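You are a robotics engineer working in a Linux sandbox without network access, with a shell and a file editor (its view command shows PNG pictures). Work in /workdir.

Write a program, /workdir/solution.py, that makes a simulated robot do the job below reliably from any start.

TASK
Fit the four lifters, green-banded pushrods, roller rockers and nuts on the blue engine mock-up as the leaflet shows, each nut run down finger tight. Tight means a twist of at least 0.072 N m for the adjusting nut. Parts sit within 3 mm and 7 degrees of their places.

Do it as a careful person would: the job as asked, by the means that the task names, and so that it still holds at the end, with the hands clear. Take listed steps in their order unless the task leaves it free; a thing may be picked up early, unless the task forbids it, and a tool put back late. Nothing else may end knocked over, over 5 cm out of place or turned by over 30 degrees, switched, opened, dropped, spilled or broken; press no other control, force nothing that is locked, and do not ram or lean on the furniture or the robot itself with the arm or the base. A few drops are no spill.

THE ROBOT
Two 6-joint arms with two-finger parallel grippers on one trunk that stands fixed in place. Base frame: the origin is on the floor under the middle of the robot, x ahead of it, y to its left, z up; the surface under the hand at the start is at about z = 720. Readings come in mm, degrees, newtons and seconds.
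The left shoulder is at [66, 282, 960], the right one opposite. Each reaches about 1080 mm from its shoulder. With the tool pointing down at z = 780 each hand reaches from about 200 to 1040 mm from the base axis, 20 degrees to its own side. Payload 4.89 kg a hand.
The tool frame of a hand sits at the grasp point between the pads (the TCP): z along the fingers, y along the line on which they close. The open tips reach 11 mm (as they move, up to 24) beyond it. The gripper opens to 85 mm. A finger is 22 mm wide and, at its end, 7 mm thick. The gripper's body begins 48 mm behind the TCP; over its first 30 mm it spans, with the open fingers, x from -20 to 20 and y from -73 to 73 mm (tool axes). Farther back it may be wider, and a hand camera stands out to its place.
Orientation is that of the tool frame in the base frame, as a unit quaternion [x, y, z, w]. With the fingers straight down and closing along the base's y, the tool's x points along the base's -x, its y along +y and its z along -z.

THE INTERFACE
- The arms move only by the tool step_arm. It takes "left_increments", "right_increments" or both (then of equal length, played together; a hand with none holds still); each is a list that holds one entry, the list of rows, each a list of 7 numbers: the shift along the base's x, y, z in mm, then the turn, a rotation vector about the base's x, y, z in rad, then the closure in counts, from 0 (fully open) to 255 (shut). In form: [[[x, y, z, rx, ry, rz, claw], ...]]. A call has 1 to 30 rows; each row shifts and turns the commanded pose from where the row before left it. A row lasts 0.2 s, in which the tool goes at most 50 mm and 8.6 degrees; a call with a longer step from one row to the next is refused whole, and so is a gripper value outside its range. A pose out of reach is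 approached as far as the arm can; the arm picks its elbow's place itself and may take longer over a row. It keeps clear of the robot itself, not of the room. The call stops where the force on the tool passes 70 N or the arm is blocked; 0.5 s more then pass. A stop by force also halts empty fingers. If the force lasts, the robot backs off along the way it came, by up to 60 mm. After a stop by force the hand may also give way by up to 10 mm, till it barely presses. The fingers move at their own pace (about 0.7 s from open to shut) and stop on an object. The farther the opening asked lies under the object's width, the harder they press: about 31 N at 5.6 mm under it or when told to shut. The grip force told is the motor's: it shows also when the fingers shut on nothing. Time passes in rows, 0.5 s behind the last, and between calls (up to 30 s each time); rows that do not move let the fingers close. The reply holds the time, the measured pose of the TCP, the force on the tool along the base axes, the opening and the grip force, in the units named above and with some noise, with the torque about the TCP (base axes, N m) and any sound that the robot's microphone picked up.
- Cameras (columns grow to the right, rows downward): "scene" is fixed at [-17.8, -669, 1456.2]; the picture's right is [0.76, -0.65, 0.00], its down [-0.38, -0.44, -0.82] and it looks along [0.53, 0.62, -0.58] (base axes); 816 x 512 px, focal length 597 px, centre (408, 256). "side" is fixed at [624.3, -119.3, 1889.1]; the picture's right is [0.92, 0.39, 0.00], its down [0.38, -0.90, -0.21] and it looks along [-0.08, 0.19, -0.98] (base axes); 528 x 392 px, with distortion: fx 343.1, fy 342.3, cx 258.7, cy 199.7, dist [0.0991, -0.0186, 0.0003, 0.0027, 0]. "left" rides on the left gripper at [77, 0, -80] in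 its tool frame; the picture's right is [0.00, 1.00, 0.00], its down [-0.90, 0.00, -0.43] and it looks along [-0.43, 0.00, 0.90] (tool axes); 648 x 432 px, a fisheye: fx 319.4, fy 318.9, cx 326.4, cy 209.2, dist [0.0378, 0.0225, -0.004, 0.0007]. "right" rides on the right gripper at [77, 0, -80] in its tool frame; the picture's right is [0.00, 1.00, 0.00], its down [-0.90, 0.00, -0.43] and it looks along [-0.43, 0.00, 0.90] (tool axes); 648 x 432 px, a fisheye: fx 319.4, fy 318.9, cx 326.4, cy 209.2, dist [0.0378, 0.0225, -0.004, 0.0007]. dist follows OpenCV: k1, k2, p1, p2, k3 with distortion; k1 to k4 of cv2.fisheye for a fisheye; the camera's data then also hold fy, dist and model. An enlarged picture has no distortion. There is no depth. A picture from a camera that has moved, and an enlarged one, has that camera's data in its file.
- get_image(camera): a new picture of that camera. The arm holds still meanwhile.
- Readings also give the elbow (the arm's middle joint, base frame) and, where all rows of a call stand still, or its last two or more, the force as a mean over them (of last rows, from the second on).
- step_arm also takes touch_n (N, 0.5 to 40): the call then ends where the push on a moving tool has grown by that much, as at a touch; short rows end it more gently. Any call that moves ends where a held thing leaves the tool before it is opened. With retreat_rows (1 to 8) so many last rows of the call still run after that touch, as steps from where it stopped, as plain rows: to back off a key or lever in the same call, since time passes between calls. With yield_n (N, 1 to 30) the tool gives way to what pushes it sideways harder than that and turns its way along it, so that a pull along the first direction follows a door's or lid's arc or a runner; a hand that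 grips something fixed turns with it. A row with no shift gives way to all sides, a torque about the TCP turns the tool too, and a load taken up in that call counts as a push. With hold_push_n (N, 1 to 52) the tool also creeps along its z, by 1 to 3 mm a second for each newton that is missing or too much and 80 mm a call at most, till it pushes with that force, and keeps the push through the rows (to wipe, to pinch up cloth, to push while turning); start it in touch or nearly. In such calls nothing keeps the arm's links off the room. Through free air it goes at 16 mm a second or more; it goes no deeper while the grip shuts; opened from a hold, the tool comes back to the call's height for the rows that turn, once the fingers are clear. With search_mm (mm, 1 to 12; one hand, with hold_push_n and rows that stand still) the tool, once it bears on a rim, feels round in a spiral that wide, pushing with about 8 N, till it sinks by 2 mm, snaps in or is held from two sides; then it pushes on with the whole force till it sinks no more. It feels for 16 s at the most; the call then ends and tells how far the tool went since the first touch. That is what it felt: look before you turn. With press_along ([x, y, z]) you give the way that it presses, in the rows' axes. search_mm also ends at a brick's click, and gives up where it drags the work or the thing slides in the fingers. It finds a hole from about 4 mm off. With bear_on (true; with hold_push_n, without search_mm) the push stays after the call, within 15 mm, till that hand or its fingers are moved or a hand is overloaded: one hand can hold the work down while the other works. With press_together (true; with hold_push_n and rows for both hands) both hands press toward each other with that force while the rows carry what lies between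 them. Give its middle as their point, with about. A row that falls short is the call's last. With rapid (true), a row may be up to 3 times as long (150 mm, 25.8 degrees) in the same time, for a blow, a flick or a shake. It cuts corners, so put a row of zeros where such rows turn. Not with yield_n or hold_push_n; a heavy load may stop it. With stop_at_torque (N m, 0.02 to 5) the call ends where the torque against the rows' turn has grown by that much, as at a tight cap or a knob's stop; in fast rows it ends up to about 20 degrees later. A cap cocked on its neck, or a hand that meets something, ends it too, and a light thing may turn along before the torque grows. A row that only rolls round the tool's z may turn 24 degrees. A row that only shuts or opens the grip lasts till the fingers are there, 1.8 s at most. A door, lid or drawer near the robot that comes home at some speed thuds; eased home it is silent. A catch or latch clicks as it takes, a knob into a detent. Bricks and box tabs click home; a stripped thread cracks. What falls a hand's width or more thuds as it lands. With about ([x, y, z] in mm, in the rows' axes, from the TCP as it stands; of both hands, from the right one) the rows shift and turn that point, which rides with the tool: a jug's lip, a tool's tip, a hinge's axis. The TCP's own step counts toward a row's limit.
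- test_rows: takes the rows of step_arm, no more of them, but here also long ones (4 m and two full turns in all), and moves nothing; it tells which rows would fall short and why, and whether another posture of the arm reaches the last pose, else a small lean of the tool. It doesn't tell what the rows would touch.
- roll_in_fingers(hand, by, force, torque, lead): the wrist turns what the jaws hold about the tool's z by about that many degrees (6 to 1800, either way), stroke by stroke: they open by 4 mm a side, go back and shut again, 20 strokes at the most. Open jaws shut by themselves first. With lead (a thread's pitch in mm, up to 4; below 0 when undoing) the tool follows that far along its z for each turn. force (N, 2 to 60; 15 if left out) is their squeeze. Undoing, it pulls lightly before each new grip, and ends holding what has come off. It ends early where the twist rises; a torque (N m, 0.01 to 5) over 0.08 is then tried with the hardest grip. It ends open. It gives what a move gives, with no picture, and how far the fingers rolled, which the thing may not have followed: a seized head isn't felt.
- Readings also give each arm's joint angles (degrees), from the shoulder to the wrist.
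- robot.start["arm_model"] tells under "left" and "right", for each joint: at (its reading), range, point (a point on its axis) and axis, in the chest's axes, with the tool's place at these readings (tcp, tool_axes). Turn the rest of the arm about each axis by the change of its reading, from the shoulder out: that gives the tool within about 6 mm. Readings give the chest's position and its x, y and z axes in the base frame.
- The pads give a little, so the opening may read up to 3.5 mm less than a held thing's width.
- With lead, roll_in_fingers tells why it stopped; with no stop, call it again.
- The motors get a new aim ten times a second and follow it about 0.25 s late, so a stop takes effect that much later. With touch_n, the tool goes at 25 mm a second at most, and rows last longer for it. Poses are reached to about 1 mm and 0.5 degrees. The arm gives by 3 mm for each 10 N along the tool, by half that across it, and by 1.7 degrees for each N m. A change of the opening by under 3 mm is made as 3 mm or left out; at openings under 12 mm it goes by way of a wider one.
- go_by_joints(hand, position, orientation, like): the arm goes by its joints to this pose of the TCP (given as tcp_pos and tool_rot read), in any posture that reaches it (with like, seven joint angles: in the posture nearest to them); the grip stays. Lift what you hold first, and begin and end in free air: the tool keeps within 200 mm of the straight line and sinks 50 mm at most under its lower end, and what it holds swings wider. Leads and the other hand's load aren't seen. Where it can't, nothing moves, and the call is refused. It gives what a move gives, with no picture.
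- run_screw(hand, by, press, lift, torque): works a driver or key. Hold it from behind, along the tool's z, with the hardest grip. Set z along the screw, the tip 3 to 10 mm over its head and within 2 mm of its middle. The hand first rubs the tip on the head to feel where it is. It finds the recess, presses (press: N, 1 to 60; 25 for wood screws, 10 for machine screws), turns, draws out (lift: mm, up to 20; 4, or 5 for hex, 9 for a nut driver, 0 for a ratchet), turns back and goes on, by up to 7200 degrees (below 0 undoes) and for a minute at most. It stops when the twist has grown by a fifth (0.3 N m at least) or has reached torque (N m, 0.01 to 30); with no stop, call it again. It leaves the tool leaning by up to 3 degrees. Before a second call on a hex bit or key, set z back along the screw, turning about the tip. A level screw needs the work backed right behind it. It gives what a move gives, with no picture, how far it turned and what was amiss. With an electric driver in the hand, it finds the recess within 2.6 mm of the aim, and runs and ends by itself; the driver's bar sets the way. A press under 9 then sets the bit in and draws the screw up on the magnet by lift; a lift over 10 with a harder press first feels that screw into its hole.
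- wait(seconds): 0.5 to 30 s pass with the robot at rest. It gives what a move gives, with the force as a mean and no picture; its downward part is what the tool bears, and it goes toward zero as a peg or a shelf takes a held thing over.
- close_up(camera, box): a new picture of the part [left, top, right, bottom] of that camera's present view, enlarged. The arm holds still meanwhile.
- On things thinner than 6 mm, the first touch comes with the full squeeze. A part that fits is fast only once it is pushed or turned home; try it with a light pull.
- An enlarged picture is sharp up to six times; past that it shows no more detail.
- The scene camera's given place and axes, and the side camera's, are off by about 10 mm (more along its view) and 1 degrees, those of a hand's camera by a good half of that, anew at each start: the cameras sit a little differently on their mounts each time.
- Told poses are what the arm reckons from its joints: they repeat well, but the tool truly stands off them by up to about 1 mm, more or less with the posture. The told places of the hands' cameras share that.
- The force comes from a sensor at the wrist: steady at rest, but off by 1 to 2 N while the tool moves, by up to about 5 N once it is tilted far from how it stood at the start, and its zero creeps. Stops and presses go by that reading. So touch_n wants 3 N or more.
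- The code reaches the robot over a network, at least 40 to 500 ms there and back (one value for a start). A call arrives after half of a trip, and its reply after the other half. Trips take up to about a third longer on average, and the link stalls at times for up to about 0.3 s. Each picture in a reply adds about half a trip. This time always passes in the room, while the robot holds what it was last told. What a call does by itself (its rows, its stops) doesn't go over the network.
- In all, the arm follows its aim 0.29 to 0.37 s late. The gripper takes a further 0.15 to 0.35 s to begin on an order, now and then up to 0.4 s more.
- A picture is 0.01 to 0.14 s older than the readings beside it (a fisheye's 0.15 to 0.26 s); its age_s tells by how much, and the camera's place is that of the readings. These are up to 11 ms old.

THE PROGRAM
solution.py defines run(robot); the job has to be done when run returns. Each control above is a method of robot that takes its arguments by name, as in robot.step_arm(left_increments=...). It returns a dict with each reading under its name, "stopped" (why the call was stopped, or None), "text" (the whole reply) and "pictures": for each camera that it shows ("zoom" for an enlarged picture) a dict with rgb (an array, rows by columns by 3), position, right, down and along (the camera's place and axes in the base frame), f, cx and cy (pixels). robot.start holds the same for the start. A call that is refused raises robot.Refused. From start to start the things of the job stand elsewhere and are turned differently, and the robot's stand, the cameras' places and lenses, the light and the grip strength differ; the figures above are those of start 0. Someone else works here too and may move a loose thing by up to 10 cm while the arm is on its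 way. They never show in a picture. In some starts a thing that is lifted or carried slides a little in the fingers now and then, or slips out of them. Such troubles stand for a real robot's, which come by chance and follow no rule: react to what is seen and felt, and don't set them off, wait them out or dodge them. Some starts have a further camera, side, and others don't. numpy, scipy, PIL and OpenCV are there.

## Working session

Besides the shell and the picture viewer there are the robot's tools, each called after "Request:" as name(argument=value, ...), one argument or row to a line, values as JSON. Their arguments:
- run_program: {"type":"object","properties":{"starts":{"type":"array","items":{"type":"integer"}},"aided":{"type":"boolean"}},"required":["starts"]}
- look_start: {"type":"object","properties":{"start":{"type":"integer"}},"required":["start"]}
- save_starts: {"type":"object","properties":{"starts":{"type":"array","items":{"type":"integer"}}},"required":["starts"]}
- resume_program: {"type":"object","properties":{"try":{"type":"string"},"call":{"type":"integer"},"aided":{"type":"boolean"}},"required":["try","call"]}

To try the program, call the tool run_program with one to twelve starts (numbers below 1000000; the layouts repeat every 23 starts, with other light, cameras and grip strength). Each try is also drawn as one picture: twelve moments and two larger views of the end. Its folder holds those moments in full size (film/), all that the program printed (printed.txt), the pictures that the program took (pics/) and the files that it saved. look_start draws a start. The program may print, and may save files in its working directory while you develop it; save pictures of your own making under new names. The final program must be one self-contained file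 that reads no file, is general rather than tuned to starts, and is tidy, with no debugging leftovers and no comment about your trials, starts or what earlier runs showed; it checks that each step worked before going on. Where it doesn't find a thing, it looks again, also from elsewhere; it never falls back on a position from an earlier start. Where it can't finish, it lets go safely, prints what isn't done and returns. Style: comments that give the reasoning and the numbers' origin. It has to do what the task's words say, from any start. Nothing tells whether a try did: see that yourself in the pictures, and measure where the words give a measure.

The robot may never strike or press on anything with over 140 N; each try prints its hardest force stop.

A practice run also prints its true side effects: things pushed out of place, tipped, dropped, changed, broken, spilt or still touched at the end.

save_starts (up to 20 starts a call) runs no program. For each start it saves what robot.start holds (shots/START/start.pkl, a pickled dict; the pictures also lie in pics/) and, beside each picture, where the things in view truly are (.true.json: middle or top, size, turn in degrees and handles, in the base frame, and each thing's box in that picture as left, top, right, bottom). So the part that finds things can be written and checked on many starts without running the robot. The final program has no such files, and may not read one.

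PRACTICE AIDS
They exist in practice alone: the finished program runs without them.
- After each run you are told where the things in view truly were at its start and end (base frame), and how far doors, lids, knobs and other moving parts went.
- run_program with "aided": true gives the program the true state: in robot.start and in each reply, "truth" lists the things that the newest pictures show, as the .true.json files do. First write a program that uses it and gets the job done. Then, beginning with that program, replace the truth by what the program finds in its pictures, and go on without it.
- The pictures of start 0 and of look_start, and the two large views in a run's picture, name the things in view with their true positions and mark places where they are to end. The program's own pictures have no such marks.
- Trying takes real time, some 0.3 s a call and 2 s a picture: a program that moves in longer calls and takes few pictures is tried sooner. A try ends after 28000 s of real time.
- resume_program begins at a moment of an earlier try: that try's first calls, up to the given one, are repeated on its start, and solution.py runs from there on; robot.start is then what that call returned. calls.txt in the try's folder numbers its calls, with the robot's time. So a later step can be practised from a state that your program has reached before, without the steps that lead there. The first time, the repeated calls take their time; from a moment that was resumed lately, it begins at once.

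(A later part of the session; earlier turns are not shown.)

```bash
cd /workdir; python3 - <<'E'
import json,glob,pickle
for s in range(23):
    T={}
    for f in glob.glob(f'shots/{s}/pics/*.true.json'):
        for t in json.load(open(f))['things']:
            T[(t['name'],tuple(t['centre']))]=t
    st=pickle.load(open(f'shots/{s}/start.pkl','rb'))
    print('==',s,st['left_tcp_pos'],st['right_tcp_pos'],st['chest position'],st['chest axes'][0], list(st['pictures']))
    for k in sorted(T):
        t=T[k]; print('  ',t['name'][:14],t['centre'],t['size'] if s==0 else '',t['yaw'],t['tilt'],{a:b for a,b in t.items() if a not in('name','centre','size','yaw','tilt','foot_top_z','box')} or '')
E
python3 -c "
import sys;print(sys.version)
import pkgutil
print([m.name for m in pkgutil.iter_modules() if 'site-packages' in str(m.module_finder.path)])"
```

```text
== 0 [539.1, 307.1, 1113.9] [472.4, -43.1, 1152.8] [0.2, 0.0, 960.0] [1.0, 0.0, 0.0] ['scene', 'right', 'left', 'side']
   adjusting nut [382.0, -144.0, 728.0] [18.0, 16.0, 42.0] -13.0 90 
   adjusting nut [416.0, -310.0, 740.0] [18.0, 16.0, 42.0] -107.0 90 
   adjusting nut [650.0, -342.0, 728.0] [18.0, 16.0, 42.0] -44.0 90 
   adjusting nut [697.0, -304.0, 728.0] [18.0, 16.0, 42.0] -57.0 90 
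   green-banded p [615.0, 220.0, 809.0] [8.0, 8.0, 169.0] -93.0 2 
   green-banded p [620.0, 316.0, 809.0] [8.0, 8.0, 169.0] -93.0 2 
   green-banded p [682.0, 265.0, 809.0] [8.0, 8.0, 169.0] -93.0 2 
   green-banded p [685.0, 313.0, 809.0] [8.0, 8.0, 169.0] -93.0 2 
   roller rocker [480.0, -376.0, 739.0] [73.0, 26.0, 46.0] 15.0 45 
   roller rocker [611.0, -148.0, 741.0] [73.0, 26.0, 46.0] 92.0 26 
   roller rocker [706.0, -55.0, 739.0] [73.0, 26.0, 46.0] 163.0 45 
   roller rocker [713.0, -161.0, 739.0] [73.0, 26.0, 46.0] 137.0 45 
   solid lifter [362.0, 354.0, 745.0] [22.0, 22.0, 50.0] 62.0 0 
   solid lifter [396.0, 212.0, 731.0] [22.0, 22.0, 50.0] -102.0 90 
   solid lifter [439.0, 310.0, 745.0] [22.0, 22.0, 50.0] -71.0 0 
   solid lifter [586.0, 353.0, 745.0] [22.0, 22.0, 50.0] 37.0 0 
== 1 [459.4, 119.2, 1185.7] [514.6, -316.4, 1144.7] [-0.2, 0.1, 960.1] [1.0, 0.0004, 0.0] ['scene', 'right', 'left', 'side']
   adjusting nut [453.0, -227.0, 728.0]  -2.0 90 
   adjusting nut [464.0, -187.0, 733.0]  -120.0 105 
   adjusting nut [735.0, -374.0, 728.0]  -35.0 90 
   adjusting nut [774.0, -353.0, 728.0]  -29.0 90 
   green-banded p [619.0, -23.0, 809.0]  -90.0 2 
   green-banded p [620.0, 73.0, 809.0]  -90.0 2 
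   green-banded p [685.0, 25.0, 809.0]  -90.0 2 
   green-banded p [685.0, 72.0, 809.0]  -90.0 2 
   roller rocker [482.0, -614.0, 739.0]  147.0 45 
   roller rocker [525.0, -453.0, 751.0]  164.0 45 
   roller rocker [558.0, -628.0, 739.0]  11.0 45 
   roller rocker [755.0, -203.0, 739.0]  134.0 45 
   solid lifter [460.0, -84.0, 745.0]  -133.0 0 
   solid lifter [730.0, 73.0, 745.0]  -99.0 0 
   solid lifter [736.0, -72.0, 745.0]  -3.0 0 
   solid lifter [755.0, 116.0, 745.0]  -57.0 0 
== 2 [481.7, 286.8, 1192.0] [534.3, -169.3, 1118.7] [-0.0, 0.0, 959.9] [1.0, 0.0, 0.0] ['scene', 'right', 'left', 'side']
   adjusting nut [609.0, -120.0, 736.0]  -112.0 90 
   adjusting nut [618.0, -343.0, 728.0]  -54.0 90 
   adjusting nut [632.0, -147.0, 728.0]  -105.0 90 
   adjusting nut [702.0, -249.0, 728.0]  -110.0 90 
   green-banded p [562.0, 228.0, 809.0]  -90.0 2 
   green-banded p [562.0, 324.0, 809.0]  -90.0 2 
   green-banded p [627.0, 276.0, 809.0]  -90.0 2 
   green-banded p [627.0, 324.0, 809.0]  -90.0 2 
   roller rocker [369.0, -79.0, 739.0]  28.0 46 
   roller rocker [416.0, -145.0, 741.0]  76.0 26 
   roller rocker [597.0, -297.0, 751.0]  175.0 45 
   roller rocker [701.0, 22.0, 739.0]  133.0 45 
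   solid lifter [362.0, 312.0, 745.0]  13.0 0 
   solid lifter [379.0, 148.0, 731.0]  -94.0 90 
   solid lifter [663.0, 272.0, 745.0]  -156.0 0 
   solid lifter [672.0, 214.0, 745.0]  -145.0 0 
== 3 [432.3, 408.8, 1205.3] [467.0, -84.1, 1193.1] [0.0, -0.2, 960.1] [1.0, 0.0004, 0.0] ['scene', 'right', 'left', 'side']
   adjusting nut [413.0, -128.0, 728.0]  76.0 90 
   adjusting nut [486.0, -117.0, 740.0]  -105.0 90 
   adjusting nut [597.0, -97.0, 732.0]  112.0 104 
   adjusting nut [640.0, -110.0, 740.0]  -61.0 90 
   green-banded p [612.0, 278.0, 809.0]  -90.0 2 
   green-banded p [612.0, 374.0, 809.0]  -90.0 2 
   green-banded p [677.0, 327.0, 809.0]  -90.0 2 
   green-banded p [677.0, 374.0, 809.0]  -90.0 2 
   roller rocker [495.0, -346.0, 738.0]  -70.0 81 
   roller rocker [731.0, -68.0, 739.0]  -30.0 45 
   roller rocker [748.0, 27.0, 739.0]  34.0 45 
   roller rocker [783.0, -132.0, 739.0]  -158.0 45 
   solid lifter [424.0, 390.0, 745.0]  90.0 0 
   solid lifter [462.0, 233.0, 745.0]  102.0 0 
   solid lifter [543.0, 408.0, 745.0]  -138.0 0 
   solid lifter [724.0, 256.0, 745.0]  -28.0 0 
== 4 [452.9, 331.2, 1198.8] [467.9, -76.4, 1199.1] [-0.0, 0.1, 960.0] [1.0, 0.0004, 0.0] ['scene', 'right', 'left', 'side']
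   adjusting nut [369.0, -225.0, 728.0]  -124.0 90 
   adjusting nut [415.0, -49.0, 733.0]  -96.0 107 
   adjusting nut [525.0, -299.0, 740.0]  -143.0 90 
   adjusting nut [643.0, -352.0, 728.0]  87.0 90 
   green-banded p [588.0, 213.0, 809.0]  -95.0 2 
   green-banded p [596.0, 309.0, 809.0]  -95.0 2 
   green-banded p [657.0, 256.0, 809.0]  -95.0 2 
   green-banded p [661.0, 304.0, 809.0]  -95.0 2 
   roller rocker [395.0, -115.0, 739.0]  -73.0 45 
   roller rocker [561.0, -366.0, 739.0]  167.0 45 
   roller rocker [584.0, -250.0, 751.0]  173.0 45 
   roller rocker [726.0, -289.0, 733.0]  41.0 90 
   solid lifter [370.0, 290.0, 745.0]  -40.0 0 
   solid lifter [377.0, 348.0, 745.0]  -22.0 0 
   solid lifter [516.0, 367.0, 745.0]  -29.0 0 
   solid lifter [716.0, 296.0, 745.0]  -127.0 0 
== 5 [456.9, 127.2, 1206.9] [472.6, -301.7, 1163.2] [0.1, 0.1, 959.8] [1.0, 0.0, 0.0] ['scene', 'right', 'left', 'side']
   adjusting nut [419.0, -465.0, 728.0]  -146.0 90 
   adjusting nut [449.0, -239.0, 728.0]  52.0 90 
   adjusting nut [729.0, -205.0, 728.0]  171.0 90 
   adjusting nut [756.0, -386.0, 728.0]  157.0 90 
   green-banded p [606.0, 86.0, 809.0]  -91.0 2 
   green-banded p [608.0, 183.0, 809.0]  -91.0 2 
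   green-banded p [672.0, 133.0, 809.0]  -91.0 2 
   green-banded p [673.0, 181.0, 809.0]  -91.0 2 
   roller rocker [516.0, -517.0, 733.0]  -180.0 90 
   roller rocker [519.0, -355.0, 751.0]  -81.0 45 
   roller rocker [528.0, -293.0, 740.0]  -16.0 71 
   roller rocker [743.0, -314.0, 739.0]  46.0 45 
   solid lifter [447.0, -171.0, 745.0]  -108.0 0 
   solid lifter [458.0, 8.0, 745.0]  -71.0 0 
   solid lifter [575.0, 36.0, 745.0]  -150.0 0 
   solid lifter [726.0, 139.0, 745.0]  109.0 0 
== 6 [474.2, 12.6, 1121.1] [561.6, -448.5, 1139.3] [-0.0, -0.0, 960.0] [1.0, 0.0, 0.0] ['scene', 'right', 'left', 'side']
   adjusting nut [489.0, -597.0, 728.0]  -35.0 90 
   adjusting nut [561.0, -583.0, 728.0]  -37.0 90 
   adjusting nut [706.0, -379.0, 728.0]  -22.0 89 
   adjusting nut [734.0, -492.0, 728.0]  109.0 90 
   green-banded p [612.0, -22.0, 809.0]  -90.0 2 
   green-banded p [612.0, 74.0, 809.0]  -90.0 2 
   green-banded p [677.0, 26.0, 809.0]  -90.0 2 
   green-banded p [677.0, 74.0, 809.0]  -90.0 2 
   roller rocker [415.0, -356.0, 739.0]  74.0 45 
   roller rocker [493.0, -390.0, 739.0]  141.0 80 
   roller rocker [541.0, -482.0, 751.0]  -6.0 45 
   roller rocker [732.0, -593.0, 739.0]  -173.0 45 
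   solid lifter [424.0, 74.0, 745.0]  -149.0 0 
   solid lifter [598.0, -72.0, 745.0]  -44.0 0 
   solid lifter [729.0, -93.0, 745.0]  80.0 0 
   solid lifter [769.0, 2.0, 745.0]  142.0 0 
== 7 [546.1, 127.6, 1140.6] [581.7, -424.8, 1159.7] [0.0, 0.1, 960.1] [1.0, 0.0, 0.0] ['scene', 'right', 'left', 'side']
   adjusting nut [553.0, -239.0, 728.0]  -6.0 89 
   adjusting nut [604.0, -472.0, 728.0]  92.0 89 
   adjusting nut [682.0, -387.0, 740.0]  -150.0 90 
   adjusting nut [705.0, -503.0, 728.0]  53.0 90 
   green-banded p [691.0, 61.0, 809.0]  -98.0 2 
   green-banded p [704.0, 156.0, 809.0]  -98.0 2 
   green-banded p [761.0, 100.0, 809.0]  -98.0 2 
   green-banded p [768.0, 147.0, 809.0]  -98.0 2 
   roller rocker [733.0, -290.0, 738.0]  -161.0 78 
   roller rocker [830.0, -143.0, 739.0]  26.0 45 
   roller rocker [833.0, -455.0, 739.0]  -67.0 45 
   roller rocker [836.0, -200.0, 739.0]  -61.0 45 
   solid lifter [561.0, -141.0, 745.0]  -52.0 0 
   solid lifter [674.0, 198.0, 745.0]  -73.0 0 
   solid lifter [709.0, 24.0, 751.0]  116.0 16 
   solid lifter [846.0, 71.0, 745.0]  -174.0 0 
== 8 [504.6, 243.3, 1146.6] [529.7, -183.3, 1179.1] [0.0, -0.1, 959.9] [1.0, 0.0, 0.0] ['scene', 'right', 'left', 'side']
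   adjusting nut [462.0, -27.0, 728.0]  -169.0 90 
   adjusting nut [499.0, -77.0, 728.0]  18.0 90 
   adjusting nut [503.0, -112.0, 728.0]  -89.0 90 
   adjusting nut [801.0, -344.0, 728.0]  -35.0 90 
   green-banded p [667.0, 157.0, 809.0]  -100.0 2 
   green-banded p [684.0, 252.0, 809.0]  -100.0 2 
   green-banded p [739.0, 193.0, 809.0]  -100.0 2 
   green-banded p [748.0, 240.0, 809.0]  -100.0 2 
   roller rocker [511.0, -448.0, 733.0]  2.0 90 
   roller rocker [570.0, -409.0, 733.0]  140.0 90 
   roller rocker [579.0, -203.0, 739.0]  -24.0 72 
   roller rocker [625.0, -456.0, 739.0]  12.0 45 
   solid lifter [490.0, 246.0, 745.0]  139.0 0 
   solid lifter [504.0, 55.0, 745.0]  102.0 0 
   solid lifter [775.0, 198.0, 745.0]  93.0 0 
   solid lifter [813.0, 272.0, 745.0]  71.0 0 
== 9 [503.3, 246.5, 1211.4] [525.0, -195.0, 1184.3] [0.0, -0.0, 960.1] [1.0, 0.0, 0.0] ['scene', 'right', 'left', 'side']
   adjusting nut [664.0, -132.0, 728.0]  -71.0 90 
   adjusting nut [757.0, -131.0, 736.0]  11.0 117 
   adjusting nut [885.0, -126.0, 740.0]  -169.0 90 
   adjusting nut [1027.0, -55.0, 728.0]  -7.0 90 
   green-banded p [519.0, 249.0, 809.0]  -46.0 2 
   green-banded p [566.0, 295.0, 809.0]  -46.0 2 
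   green-banded p [586.0, 181.0, 809.0]  -46.0 2 
   green-banded p [599.0, 261.0, 809.0]  -46.0 2 
   roller rocker [850.0, 173.0, 737.0]  -63.0 155 
   roller rocker [866.0, -47.0, 741.0]  136.0 26 
   roller rocker [878.0, -214.0, 751.0]  -46.0 45 
   roller rocker [947.0, 13.0, 739.0]  -86.0 45 
   solid lifter [617.0, 351.0, 745.0]  62.0 0 
   solid lifter [647.0, -100.0, 731.0]  -41.0 90 
   solid lifter [659.0, 203.0, 750.0]  178.0 18 
   solid lifter [693.0, 325.0, 745.0]  121.0 0 
== 10 [464.3, 95.0, 1153.6] [493.2, -370.0, 1151.7] [-0.2, 0.1, 960.0] [1.0, 0.0, 0.0] ['scene', 'right', 'left', 'side']
   adjusting nut [417.0, -234.0, 728.0]  -110.0 90 
   adjusting nut [652.0, -613.0, 728.0]  41.0 90 
   adjusting nut [703.0, -590.0, 728.0]  9.0 90 
   adjusting nut [759.0, -462.0, 728.0]  11.0 90 
   green-banded p [612.0, -22.0, 809.0]  -90.0 2 
   green-banded p [612.0, 74.0, 809.0]  -90.0 2 
   green-banded p [677.0, 26.0, 809.0]  -90.0 2 
   green-banded p [677.0, 74.0, 809.0]  -90.0 2 
   roller rocker [451.0, -574.0, 739.0]  -173.0 45 
   roller rocker [633.0, -461.0, 755.0]  -115.0 6 
   roller rocker [737.0, -351.0, 733.0]  22.0 90 
   roller rocker [757.0, -405.0, 739.0]  3.0 45 
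   solid lifter [463.0, -77.0, 745.0]  -19.0 0 
   solid lifter [581.0, -76.0, 737.0]  -35.0 75 
   solid lifter [720.0, 59.0, 745.0]  22.0 0 
   solid lifter [742.0, 14.0, 745.0]  -101.0 0 
== 11 [552.0, 402.3, 1145.5] [473.3, -33.7, 1136.6] [-0.1, -0.0, 960.0] [1.0, 0.0, 0.0] ['scene', 'right', 'left', 'side']
   adjusting nut [379.0, 118.0, 728.0]  64.0 90 
   adjusting nut [396.0, -114.0, 737.0]  -117.0 123 
   adjusting nut [425.0, -33.0, 728.0]  -91.0 89 
   adjusting nut [464.0, -36.0, 738.0]  -153.0 97 
   green-banded p [546.0, 439.0, 809.0]  -89.0 2 
   green-banded p [547.0, 343.0, 809.0]  -89.0 2 
   green-banded p [611.0, 392.0, 809.0]  -89.0 2 
   green-banded p [611.0, 440.0, 809.0]  -89.0 2 
   roller rocker [423.0, -264.0, 739.0]  97.0 45 
   roller rocker [634.0, -254.0, 739.0]  120.0 45 
   roller rocker [709.0, -88.0, 739.0]  99.0 45 
   roller rocker [732.0, 87.0, 739.0]  -150.0 45 
   solid lifter [376.0, 181.0, 745.0]  178.0 0 
   solid lifter [458.0, 281.0, 745.0]  51.0 0 
   solid lifter [670.0, 397.0, 745.0]  129.0 0 
   solid lifter [715.0, 201.0, 745.0]  76.0 0 
== 12 [550.6, 262.8, 1166.3] [625.0, -307.5, 1125.0] [0.2, -0.1, 960.2] [1.0, 0.0004, 0.0] ['scene', 'right', 'left', 'side']
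   adjusting nut [538.0, -201.0, 736.0]  154.0 118 
   adjusting nut [647.0, -410.0, 728.0]  -72.0 90 
   adjusting nut [760.0, -219.0, 728.0]  -119.0 90 
   green-banded p [652.0, 247.0, 809.0]  -87.0 2 
   green-banded p [656.0, 151.0, 809.0]  -87.0 2 
   green-banded p [717.0, 250.0, 809.0]  -87.0 2 
   green-banded p [719.0, 202.0, 809.0]  -87.0 2 
   red-banded pus [655.0, 199.0, 813.0]  -87.0 2 
   roller rocker [431.0, -291.0, 740.0]  22.0 82 
   roller rocker [445.0, -74.0, 739.0]  -79.0 45 
   roller rocker [508.0, -412.0, 739.0]  105.0 45 
   roller rocker [752.0, -310.0, 739.0]  -114.0 45 
   solid lifter [417.0, 121.0, 745.0]  109.0 0 
   solid lifter [463.0, -26.0, 745.0]  -78.0 0 
   solid lifter [732.0, 115.0, 745.0]  113.0 0 
   solid lifter [748.0, 50.0, 745.0]  38.0 0 
== 13 [469.6, -67.0, 1133.5] [501.7, -522.4, 1148.1] [0.1, 0.1, 960.1] [1.0, 0.0004, 0.0] ['scene', 'right', 'left', 'side']
   adjusting nut [524.0, -675.0, 728.0]  41.0 89 
   adjusting nut [606.0, -703.0, 740.0]  163.0 90 
   adjusting nut [627.0, -784.0, 728.0]  -78.0 90 
   adjusting nut [694.0, -702.0, 740.0]  120.0 90 
   green-banded p [711.0, -124.0, 809.0]  -90.0 2 
   green-banded p [712.0, -220.0, 809.0]  -89.0 2 
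   green-banded p [776.0, -171.0, 809.0]  -90.0 2 
   green-banded p [776.0, -123.0, 809.0]  -89.0 2 
   roller rocker [558.0, -798.0, 739.0]  -90.0 45 
   roller rocker [645.0, -589.0, 741.0]  -100.0 25 
   roller rocker [731.0, -593.0, 739.0]  9.0 45 
   roller rocker [824.0, -557.0, 739.0]  100.0 45 
   solid lifter [528.0, -111.0, 745.0]  -149.0 0 
   solid lifter [537.0, -317.0, 731.0]  90.0 90 
   solid lifter [683.0, -286.0, 753.0]  102.0 0 
   solid lifter [753.0, -272.0, 745.0]  117.0 0 
== 14 [462.5, 316.1, 1178.7] [464.0, -94.3, 1167.5] [0.2, 0.0, 960.0] [1.0, 0.0, 0.0] ['scene', 'right', 'left', 'side']
   adjusting nut [412.0, -290.0, 728.0]  175.0 90 
   adjusting nut [428.0, -172.0, 728.0]  176.0 89 
   adjusting nut [449.0, -17.0, 728.0]  -76.0 90 
   adjusting nut [673.0, -87.0, 728.0]  95.0 89 
   green-banded p [612.0, 278.0, 809.0]  -90.0 2 
   green-banded p [612.0, 374.0, 809.0]  -90.0 2 
   green-banded p [677.0, 326.0, 809.0]  -90.0 2 
   green-banded p [677.0, 374.0, 809.0]  -90.0 2 
   roller rocker [490.0, -297.0, 739.0]  73.0 45 
   roller rocker [717.0, -222.0, 741.0]  -2.0 26 
   roller rocker [725.0, -275.0, 739.0]  -129.0 45 
   roller rocker [755.0, -106.0, 739.0]  -103.0 45 
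   solid lifter [444.0, 122.0, 745.0]  -55.0 0 
   solid lifter [468.0, 237.0, 745.0]  -152.0 0 
   solid lifter [534.0, 238.0, 745.0]  -143.0 0 
   solid lifter [547.0, 417.0, 745.0]  27.0 0 
== 15 [547.4, 118.9, 1142.4] [476.9, -294.1, 1194.0] [0.1, -0.0, 960.0] [1.0, 0.0, 0.0] ['scene', 'right', 'left', 'side']
   adjusting nut [465.0, -149.0, 728.0]  58.0 90 
   adjusting nut [482.0, -410.0, 728.0]  -148.0 89 
   adjusting nut [625.0, -359.0, 734.0]  121.0 110 
   adjusting nut [689.0, -332.0, 733.0]  51.0 107 
   green-banded p [662.0, 28.0, 809.0]  -90.0 2 
   green-banded p [662.0, 124.0, 809.0]  -90.0 2 
   green-banded p [727.0, 76.0, 809.0]  -90.0 2 
   green-banded p [727.0, 124.0, 809.0]  -90.0 2 
   roller rocker [461.0, -460.0, 733.0]  23.0 90 
   roller rocker [582.0, -557.0, 733.0]  -2.0 90 
   roller rocker [758.0, -396.0, 755.0]  14.0 7 
   roller rocker [823.0, -521.0, 733.0]  -86.0 90 
   solid lifter [543.0, 164.0, 745.0]  44.0 0 
   solid lifter [640.0, 168.0, 745.0]  -4.0 0 
   solid lifter [681.0, 160.0, 745.0]  -67.0 0 
   solid lifter [778.0, 25.0, 745.0]  30.0 0 
== 16 [453.7, 138.0, 1202.7] [516.4, -218.2, 1207.3] [-0.0, -0.1, 960.0] [1.0, 0.0, 0.0] ['scene', 'right', 'left', 'side']
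   adjusting nut [411.0, -234.0, 728.0]  -107.0 90 
   adjusting nut [557.0, -415.0, 728.0]  89.0 90 
   adjusting nut [657.0, -295.0, 740.0]  -117.0 90 
   adjusting nut [780.0, -248.0, 728.0]  -98.0 90 
   green-banded p [612.0, 178.0, 809.0]  -90.0 2 
   green-banded p [612.0, 274.0, 809.0]  -90.0 2 
   green-banded p [677.0, 226.0, 809.0]  -90.0 2 
   green-banded p [677.0, 274.0, 809.0]  -90.0 2 
   roller rocker [443.0, -414.0, 739.0]  38.0 45 
   roller rocker [658.0, -406.0, 739.0]  53.0 45 
   roller rocker [727.0, -90.0, 739.0]  -48.0 45 
   roller rocker [764.0, -289.0, 733.0]  100.0 90 
   solid lifter [425.0, 101.0, 745.0]  72.0 0 
   solid lifter [457.0, 0.0, 745.0]  159.0 0 
   solid lifter [473.0, 130.0, 745.0]  135.0 0 
   solid lifter [761.0, 223.0, 745.0]  107.0 0 
== 17 [552.7, 92.6, 1117.5] [553.5, -344.8, 1211.7] [0.1, -0.0, 959.9] [1.0, 0.0, 0.0] ['scene', 'right', 'left', 'side']
   adjusting nut [386.0, -461.0, 735.0]  -39.0 113 
   adjusting nut [553.0, -457.0, 740.0]  -179.0 90 
   adjusting nut [676.0, -462.0, 728.0]  -143.0 90 
   adjusting nut [716.0, -302.0, 728.0]  -137.0 90 
   green-banded p [554.0, 17.0, 809.0]  -94.0 2 
   green-banded p [560.0, 113.0, 809.0]  -94.0 2 
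   green-banded p [622.0, 61.0, 809.0]  -94.0 2 
   green-banded p [625.0, 108.0, 809.0]  -94.0 2 
   roller rocker [368.0, -337.0, 739.0]  75.0 45 
   roller rocker [614.0, -564.0, 739.0]  -66.0 45 
   roller rocker [699.0, -360.0, 739.0]  -16.0 45 
   roller rocker [719.0, -197.0, 739.0]  -128.0 45 
   solid lifter [388.0, -134.0, 745.0]  85.0 0 
   solid lifter [458.0, -14.0, 745.0]  -178.0 0 
   solid lifter [704.0, 23.0, 745.0]  58.0 0 
   solid lifter [716.0, 154.0, 745.0]  -98.0 0 
== 18 [566.6, 412.2, 1140.6] [386.6, -28.2, 1211.3] [-0.0, -0.0, 959.9] [1.0, 0.0, 0.0] ['scene', 'right', 'left', 'side']
   adjusting nut [422.0, -77.0, 728.0]  -57.0 90 
   adjusting nut [538.0, -79.0, 740.0]  98.0 90 
   adjusting nut [634.0, -163.0, 740.0]  -146.0 90 
   adjusting nut [692.0, -102.0, 740.0]  -78.0 90 
   green-banded p [604.0, 354.0, 809.0]  -92.0 2 
   green-banded p [608.0, 450.0, 809.0]  -92.0 2 
   green-banded p [671.0, 400.0, 809.0]  -92.0 2 
   green-banded p [673.0, 447.0, 809.0]  -92.0 2 
   roller rocker [532.0, 11.0, 738.0]  -165.0 77 
   roller rocker [571.0, -199.0, 739.0]  -67.0 45 
   roller rocker [737.0, -60.0, 739.0]  -52.0 45 
   roller rocker [767.0, 6.0, 739.0]  76.0 45 
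   solid lifter [427.0, 261.0, 745.0]  -40.0 0 
   solid lifter [444.0, 167.0, 731.0]  91.0 90 
   solid lifter [729.0, 414.0, 745.0]  4.0 0 
   solid lifter [745.0, 369.0, 745.0]  -47.0 0 
== 19 [475.5, 297.2, 1159.1] [533.2, -172.3, 1153.5] [0.1, -0.0, 960.1] [1.0, 0.0, 0.0] ['scene', 'right', 'left', 'side']
   adjusting nut [379.0, -49.0, 728.0]  -133.0 90 
   adjusting nut [504.0, -222.0, 740.0]  18.0 90 
   adjusting nut [525.0, -258.0, 740.0]  29.0 90 
   adjusting nut [585.0, -120.0, 736.0]  76.0 90 
   green-banded p [573.0, 329.0, 809.0]  -88.0 2 
   green-banded p [577.0, 233.0, 809.0]  -88.0 2 
   green-banded p [638.0, 331.0, 809.0]  -88.0 2 
   green-banded p [640.0, 284.0, 809.0]  -88.0 2 
   roller rocker [385.0, -168.0, 743.0]  173.0 2 
   roller rocker [540.0, -334.0, 739.0]  173.0 45 
   roller rocker [608.0, -347.0, 743.0]  -95.0 15 
   roller rocker [712.0, -215.0, 739.0]  104.0 45 
   solid lifter [366.0, 174.0, 745.0]  -170.0 0 
   solid lifter [397.0, 246.0, 745.0]  59.0 0 
   solid lifter [401.0, 32.0, 745.0]  27.0 0 
   solid lifter [447.0, 183.0, 745.0]  -98.0 0 
== 20 [474.2, 7.1, 1120.7] [397.1, -446.7, 1201.0] [0.0, -0.1, 960.2] [1.0, 0.0004, 0.0] ['scene', 'right', 'left', 'side']
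   adjusting nut [361.0, -536.0, 728.0]  138.0 90 
   adjusting nut [380.0, -237.0, 728.0]  -103.0 90 
   adjusting nut [671.0, -335.0, 728.0]  172.0 89 
   adjusting nut [692.0, -496.0, 728.0]  -132.0 90 
   green-banded p [588.0, -96.0, 809.0]  -93.0 2 
   green-banded p [593.0, 1.0, 809.0]  -93.0 2 
   green-banded p [655.0, -50.0, 809.0]  -93.0 2 
   green-banded p [658.0, -3.0, 809.0]  -93.0 2 
   roller rocker [482.0, -435.0, 745.0]  18.0 53 
   roller rocker [501.0, -642.0, 733.0]  12.0 90 
   roller rocker [649.0, -593.0, 741.0]  -13.0 26 
   roller rocker [688.0, -391.0, 739.0]  -83.0 45 
   solid lifter [380.0, -135.0, 745.0]  29.0 0 
   solid lifter [391.0, -310.0, 745.0]  57.0 0 
   solid lifter [573.0, 68.0, 745.0]  -5.0 0 
   solid lifter [678.0, -177.0, 745.0]  36.0 0 
== 21 [506.5, 240.3, 1170.0] [514.4, -221.5, 1133.6] [-0.0, 0.1, 959.8] [1.0, 0.0, 0.0] ['scene', 'right', 'left', 'side']
   adjusting nut [461.0, -157.0, 728.0]  89.0 90 
   adjusting nut [573.0, -344.0, 735.0]  26.0 113 
   adjusting nut [616.0, -319.0, 740.0]  89.0 90 
   adjusting nut [718.0, -198.0, 740.0]  -62.0 90 
   green-banded p [662.0, 228.0, 809.0]  -90.0 2 
   green-banded p [662.0, 324.0, 809.0]  -90.0 2 
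   green-banded p [727.0, 276.0, 809.0]  -90.0 2 
   green-banded p [727.0, 324.0, 809.0]  -90.0 2 
   roller rocker [625.0, -163.0, 739.0]  -19.0 72 
   roller rocker [701.0, -386.0, 739.0]  -167.0 45 
   roller rocker [827.0, -23.0, 739.0]  -149.0 45 
   roller rocker [840.0, -157.0, 739.0]  -119.0 45 
   solid lifter [499.0, 121.0, 745.0]  -90.0 0 
   solid lifter [657.0, 363.0, 745.0]  67.0 0 
   solid lifter [769.0, 180.0, 745.0]  116.0 0 
   solid lifter [778.0, 299.0, 745.0]  -38.0 0 
== 22 [649.0, 446.8, 1127.4] [465.8, -89.7, 1143.8] [0.1, 0.1, 959.9] [1.0, 0.0, 0.0] ['scene', 'right', 'left', 'side']
   adjusting nut [376.0, -113.0, 728.0]  21.0 90 
   adjusting nut [512.0, -334.0, 728.0]  25.0 90 
   adjusting nut [513.0, -120.0, 736.0]  -112.0 90 
   adjusting nut [606.0, -143.0, 728.0]  -70.0 89 
   green-banded p [563.0, 236.0, 809.0]  -91.0 2 
   green-banded p [564.0, 333.0, 809.0]  -91.0 2 
   green-banded p [628.0, 284.0, 809.0]  -91.0 2 
   green-banded p [629.0, 331.0, 809.0]  -91.0 2 
   roller rocker [481.0, -252.0, 751.0]  90.0 45 
   roller rocker [610.0, -364.0, 739.0]  135.0 45 
   roller rocker [676.0, -273.0, 739.0]  74.0 45 
   roller rocker [734.0, -176.0, 739.0]  113.0 45 
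   solid lifter [363.0, 243.0, 745.0]  158.0 0 
   solid lifter [383.0, 371.0, 745.0]  -37.0 0 
   solid lifter [661.0, 184.0, 745.0]  -82.0 0 
   solid lifter [691.0, 279.0, 745.0]  158.0 0 
3.13.15 (main, Aug  5 2026, 12:25:43) [GCC 15.3.0]
['OpenGL', 'PIL', 'absl', 'etils', 'fsspec', 'glfw', 'importlib_resources', 'mujoco', 'numpy', 'scipy', 'typing_extensions', 'zipp']
```

```bash
cd /workdir; mkdir -p dev tmp; cat > dev/mont.py <<'E'
import sys,cv2,numpy as np
def montage(files,cols,out,scale=1.0,labels=None):
    ims=[cv2.imread(f) if isinstance(f,str) else f for f in files]
    ims=[cv2.resize(i,None,fx=scale,fy=scale,interpolation=cv2.INTER_AREA if scale<1 else cv2.INTER_CUBIC) for i in ims]
    h=max(i.shape[0] for i in ims);w=max(i.shape[1] for i in ims)
    rows=(len(ims)+cols-1)//cols
    M=np.zeros((rows*h,cols*w,3),np.uint8)
    for k,i in enumerate(ims):
        r,c=divmod(k,cols);M[r*h:r*h+i.shape[0],c*w:c*w+i.shape[1]]=i
        l=labels[k] if labels else (files[k][-22:] if isinstance(files[k],str) else str(k))
        cv2.putText(M,l,(c*w+3,r*h+12),0,0.4,(0,255,255),1)
    cv2.imwrite(out,M)
if __name__=='__main__':
    montage(sys.argv[4:],int(sys.argv[2]),sys.argv[1],float(sys.argv[3]))
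E
python3 - <<'E'
import sys;sys.path.insert(0,'dev')
from mont import *
montage([f'shots/{s}/pics/000_side.png' for s in range(12)],4,'tmp/a.png',0.95,[str(s) for s in range(12)])
montage([f'shots/{s}/pics/000_side.png' for s in range(12,23)],4,'tmp/b.png',0.95,[str(s) for s in range(12,23)])
montage([f'shots/{s}/pics/000_scene.png' for s in range(23)],5,'tmp/c.png',0.48,[str(s) for s in range(23)])
E
```

```text
(no output)
```

View /workdir/tmp/a.png

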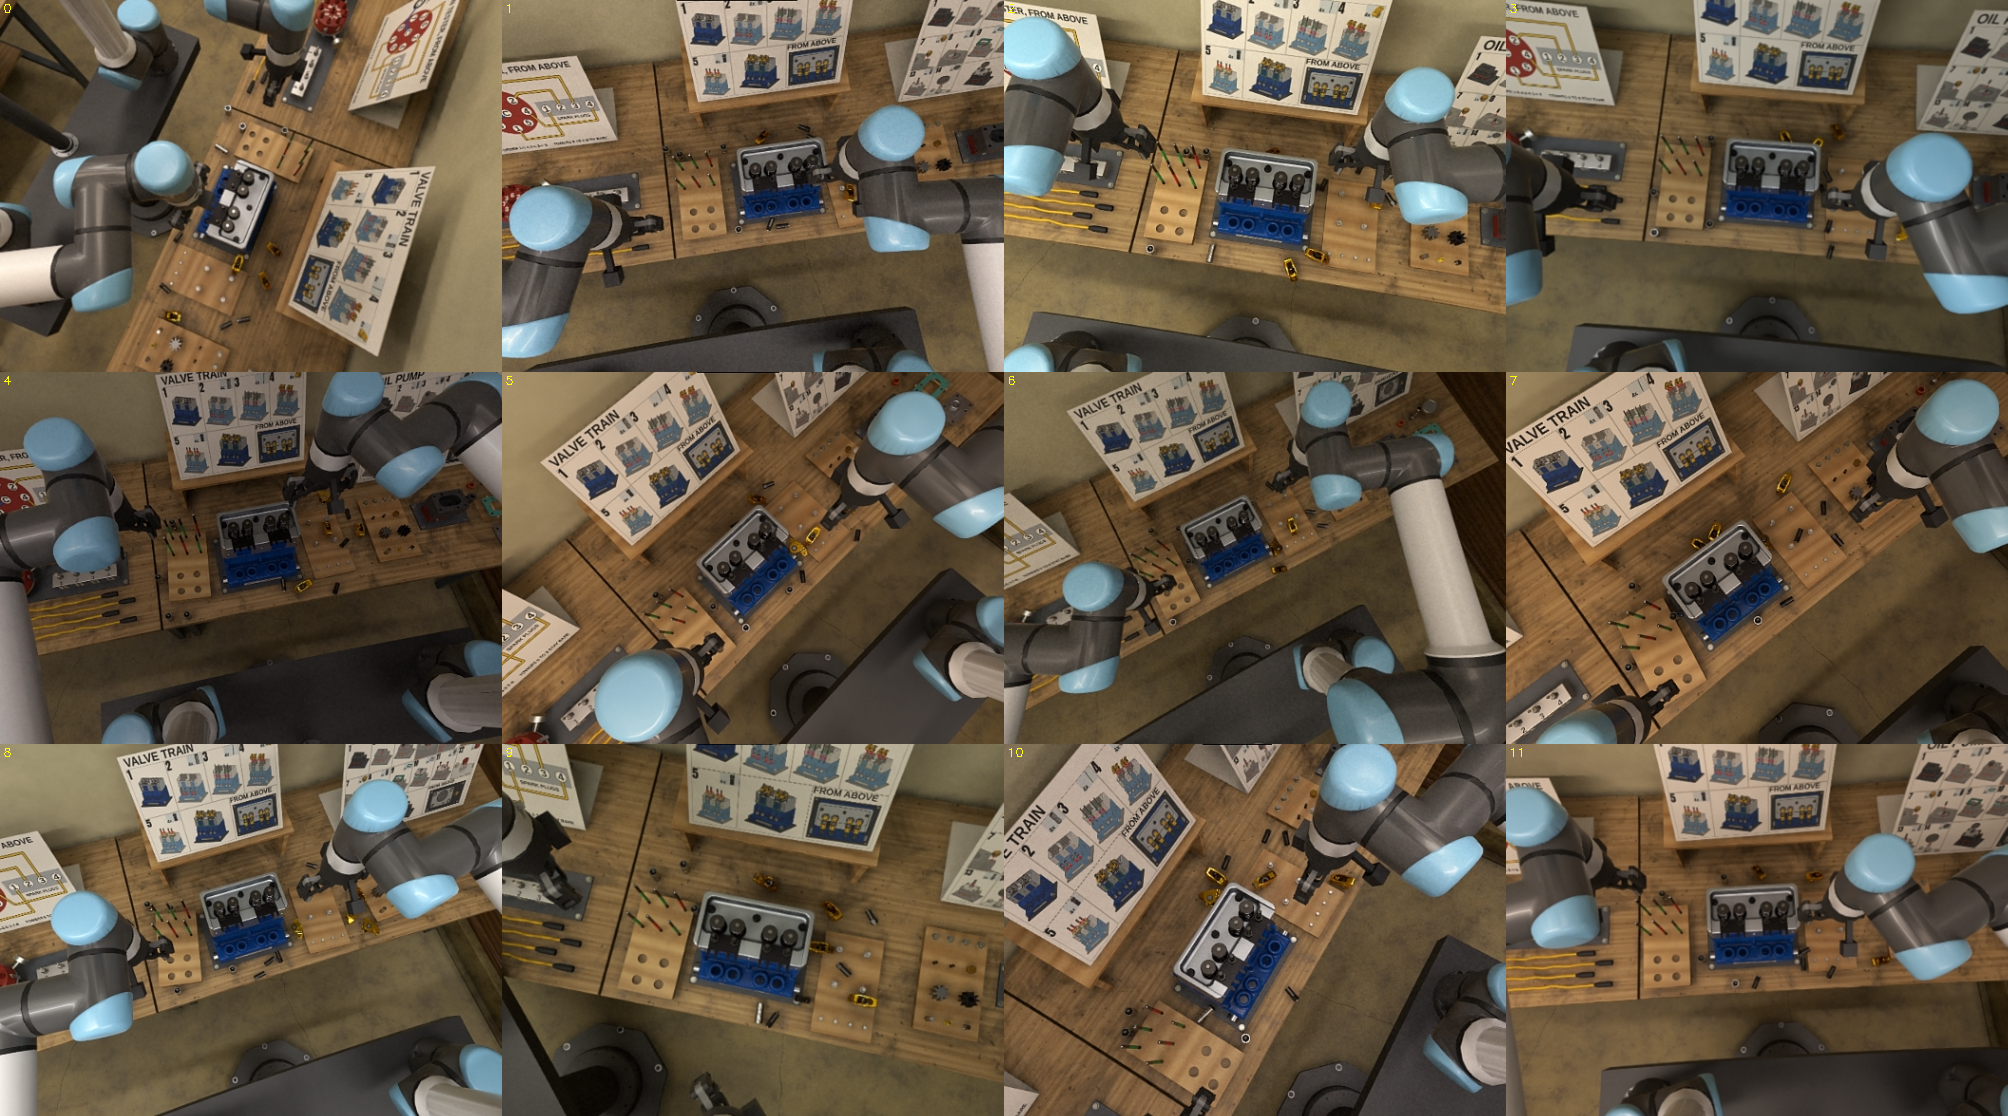

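View /workdir/tmp/c.png

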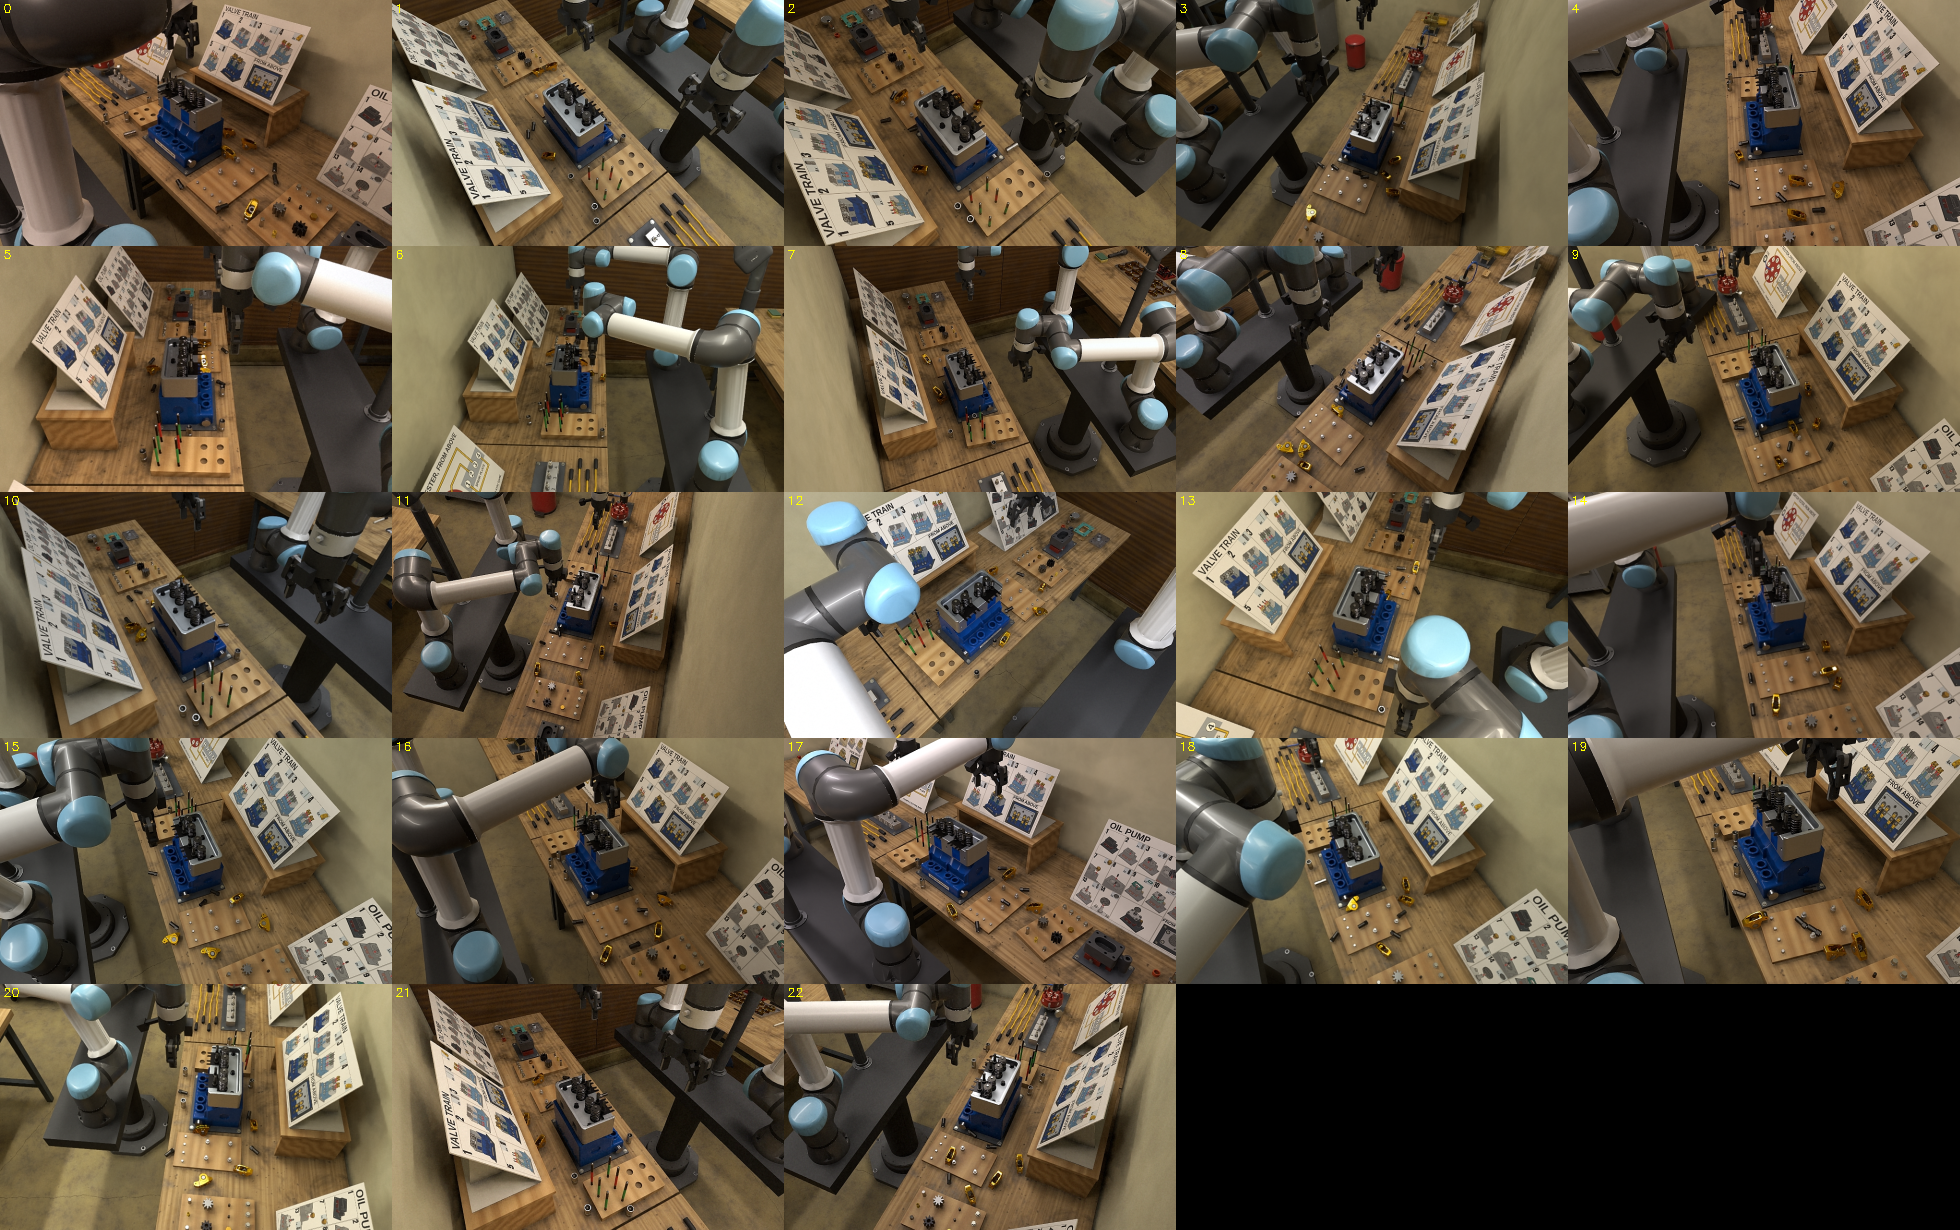

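```bash
cd /workdir; cat > dev/xlib.py <<'E'
import numpy as np, cv2, pickle, time
from scipy.spatial.transform import Rotation as Rot
def unit(v):
    v=np.asarray(v,float); return v/np.linalg.norm(v)
class X:
    def __init__(s,robot):
        s.r=robot; s.last=robot.start; s.claw={'left':0,'right':0}; s.n=0
    def pose(s,h):
        return np.array(s.last[h+'_tcp_pos'],float), Rot.from_quat(s.last[h+'_tool_rot']).as_matrix()
    def rows(s,h,rows,**k):
        s.last=s.r.step_arm(**{h+'_increments':[[list(map(float,r)) for r in rows]]},**k)
        if s.last['stopped']: print('STOP',s.last['stopped'])
        return s.last
    def move(s,h,p,R=None,step=45,astep=8,**k):
        p0,R0=s.pose(h)
        if R is None: R=R0
        d=np.asarray(p,float)-p0; rv=Rot.from_matrix(R@R0.T).as_rotvec()
        n=max(1,int(np.ceil(np.linalg.norm(d)/step)),int(np.ceil(np.degrees(np.linalg.norm(rv))/astep)))
        rows=[[*(d/n),*(rv/n),s.claw[h]]]*n
        for i in range(0,n,30):
            o=s.rows(h,rows[i:i+30],**k)
            if o['stopped']: break
        return o
    def grip(s,h,c):
        s.claw[h]=c
        return s.rows(h,[[0,0,0,0,0,0,c]])
    def pic(s,cam,name,box=None):
        o=s.r.get_image(camera=cam) if box is None else s.r.close_up(camera=cam,box=[int(b) for b in box])
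        p=dict(o['pictures'][cam if box is None else 'zoom'])
        p['read']={k:v for k,v in s.last.items() if k not in('pictures','text')}
        p['truth']=o.get('truth'); p['box']=box;p['cam']=cam
        pickle.dump(p,open(name+'.pkl','wb'))
        cv2.imwrite(name+'.png',p['rgb'][:,:,::-1])
        return o
CAMP=np.array([77,0,-80.]); CAMR=np.array([[0,1,0],[-.903,0,-.43],[-.43,0,.903]]).T
def look(target,along,dist,right=(0,1,0)):
    a=unit(along); r=np.array(right,float); r=unit(r-a*(r@a)); d=np.cross(a,r)
    Rc=np.array([r,d,a]).T; u,_,vt=np.linalg.svd(Rc@CAMR.T); R=u@vt
    return np.array(target,float)-a*dist-R@CAMP,R
def down(yaw=0):
    return Rot.from_euler('z',yaw,degrees=True).as_matrix()@np.diag([-1.,1,-1])
E
cat > dev/e1.py <<'E'
def run(robot):
    x=X(robot)
    print(robot.start.get('truth'))
    o=x.move('right',[500,-100,1200],down()); print(o['text'],o['pictures'].keys())
    x.move('left',[500,450,1200],down())
    o=x.move('right',*look([850,60,980],[.8,0,-.6],420)); print(o['text'])
    o=x.pic('right','leaf'); print(o['text'],o.keys())
    for i,(u,v) in enumerate([(230,150),(330,150),(430,150),(230,260),(330,260),(430,260)]):
        o=x.pic('right',f'leaf{i}',[u-75,v-60,u+75,v+60])
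    print(o['text'],{k:(v if k!='rgb' else v.shape) for k,v in o['pictures']['zoom'].items()})
    x.move('right',*look([560,60,850],[0,0,-1],330))
    x.pic('right','top'); x.pic('right','topz',[324-150,216-110,324+150,216+110])
    x.move('right',*look([560,60,830],[.7,0,-.7],350))
    x.pic('right','front'); x.pic('right','frontz',[324-150,216-110,324+150,216+110])
    x.move('right',*look([560,60,830],[0,.8,-.6],380,right=(-1,0,0)))
    x.pic('right','side'); o=x.pic('right','sidez',[324-150,216-110,324+150,216+110])
    print(o['text'])
E
cat dev/xlib.py dev/e1.py > solution.py
```

```text
(no output)
```

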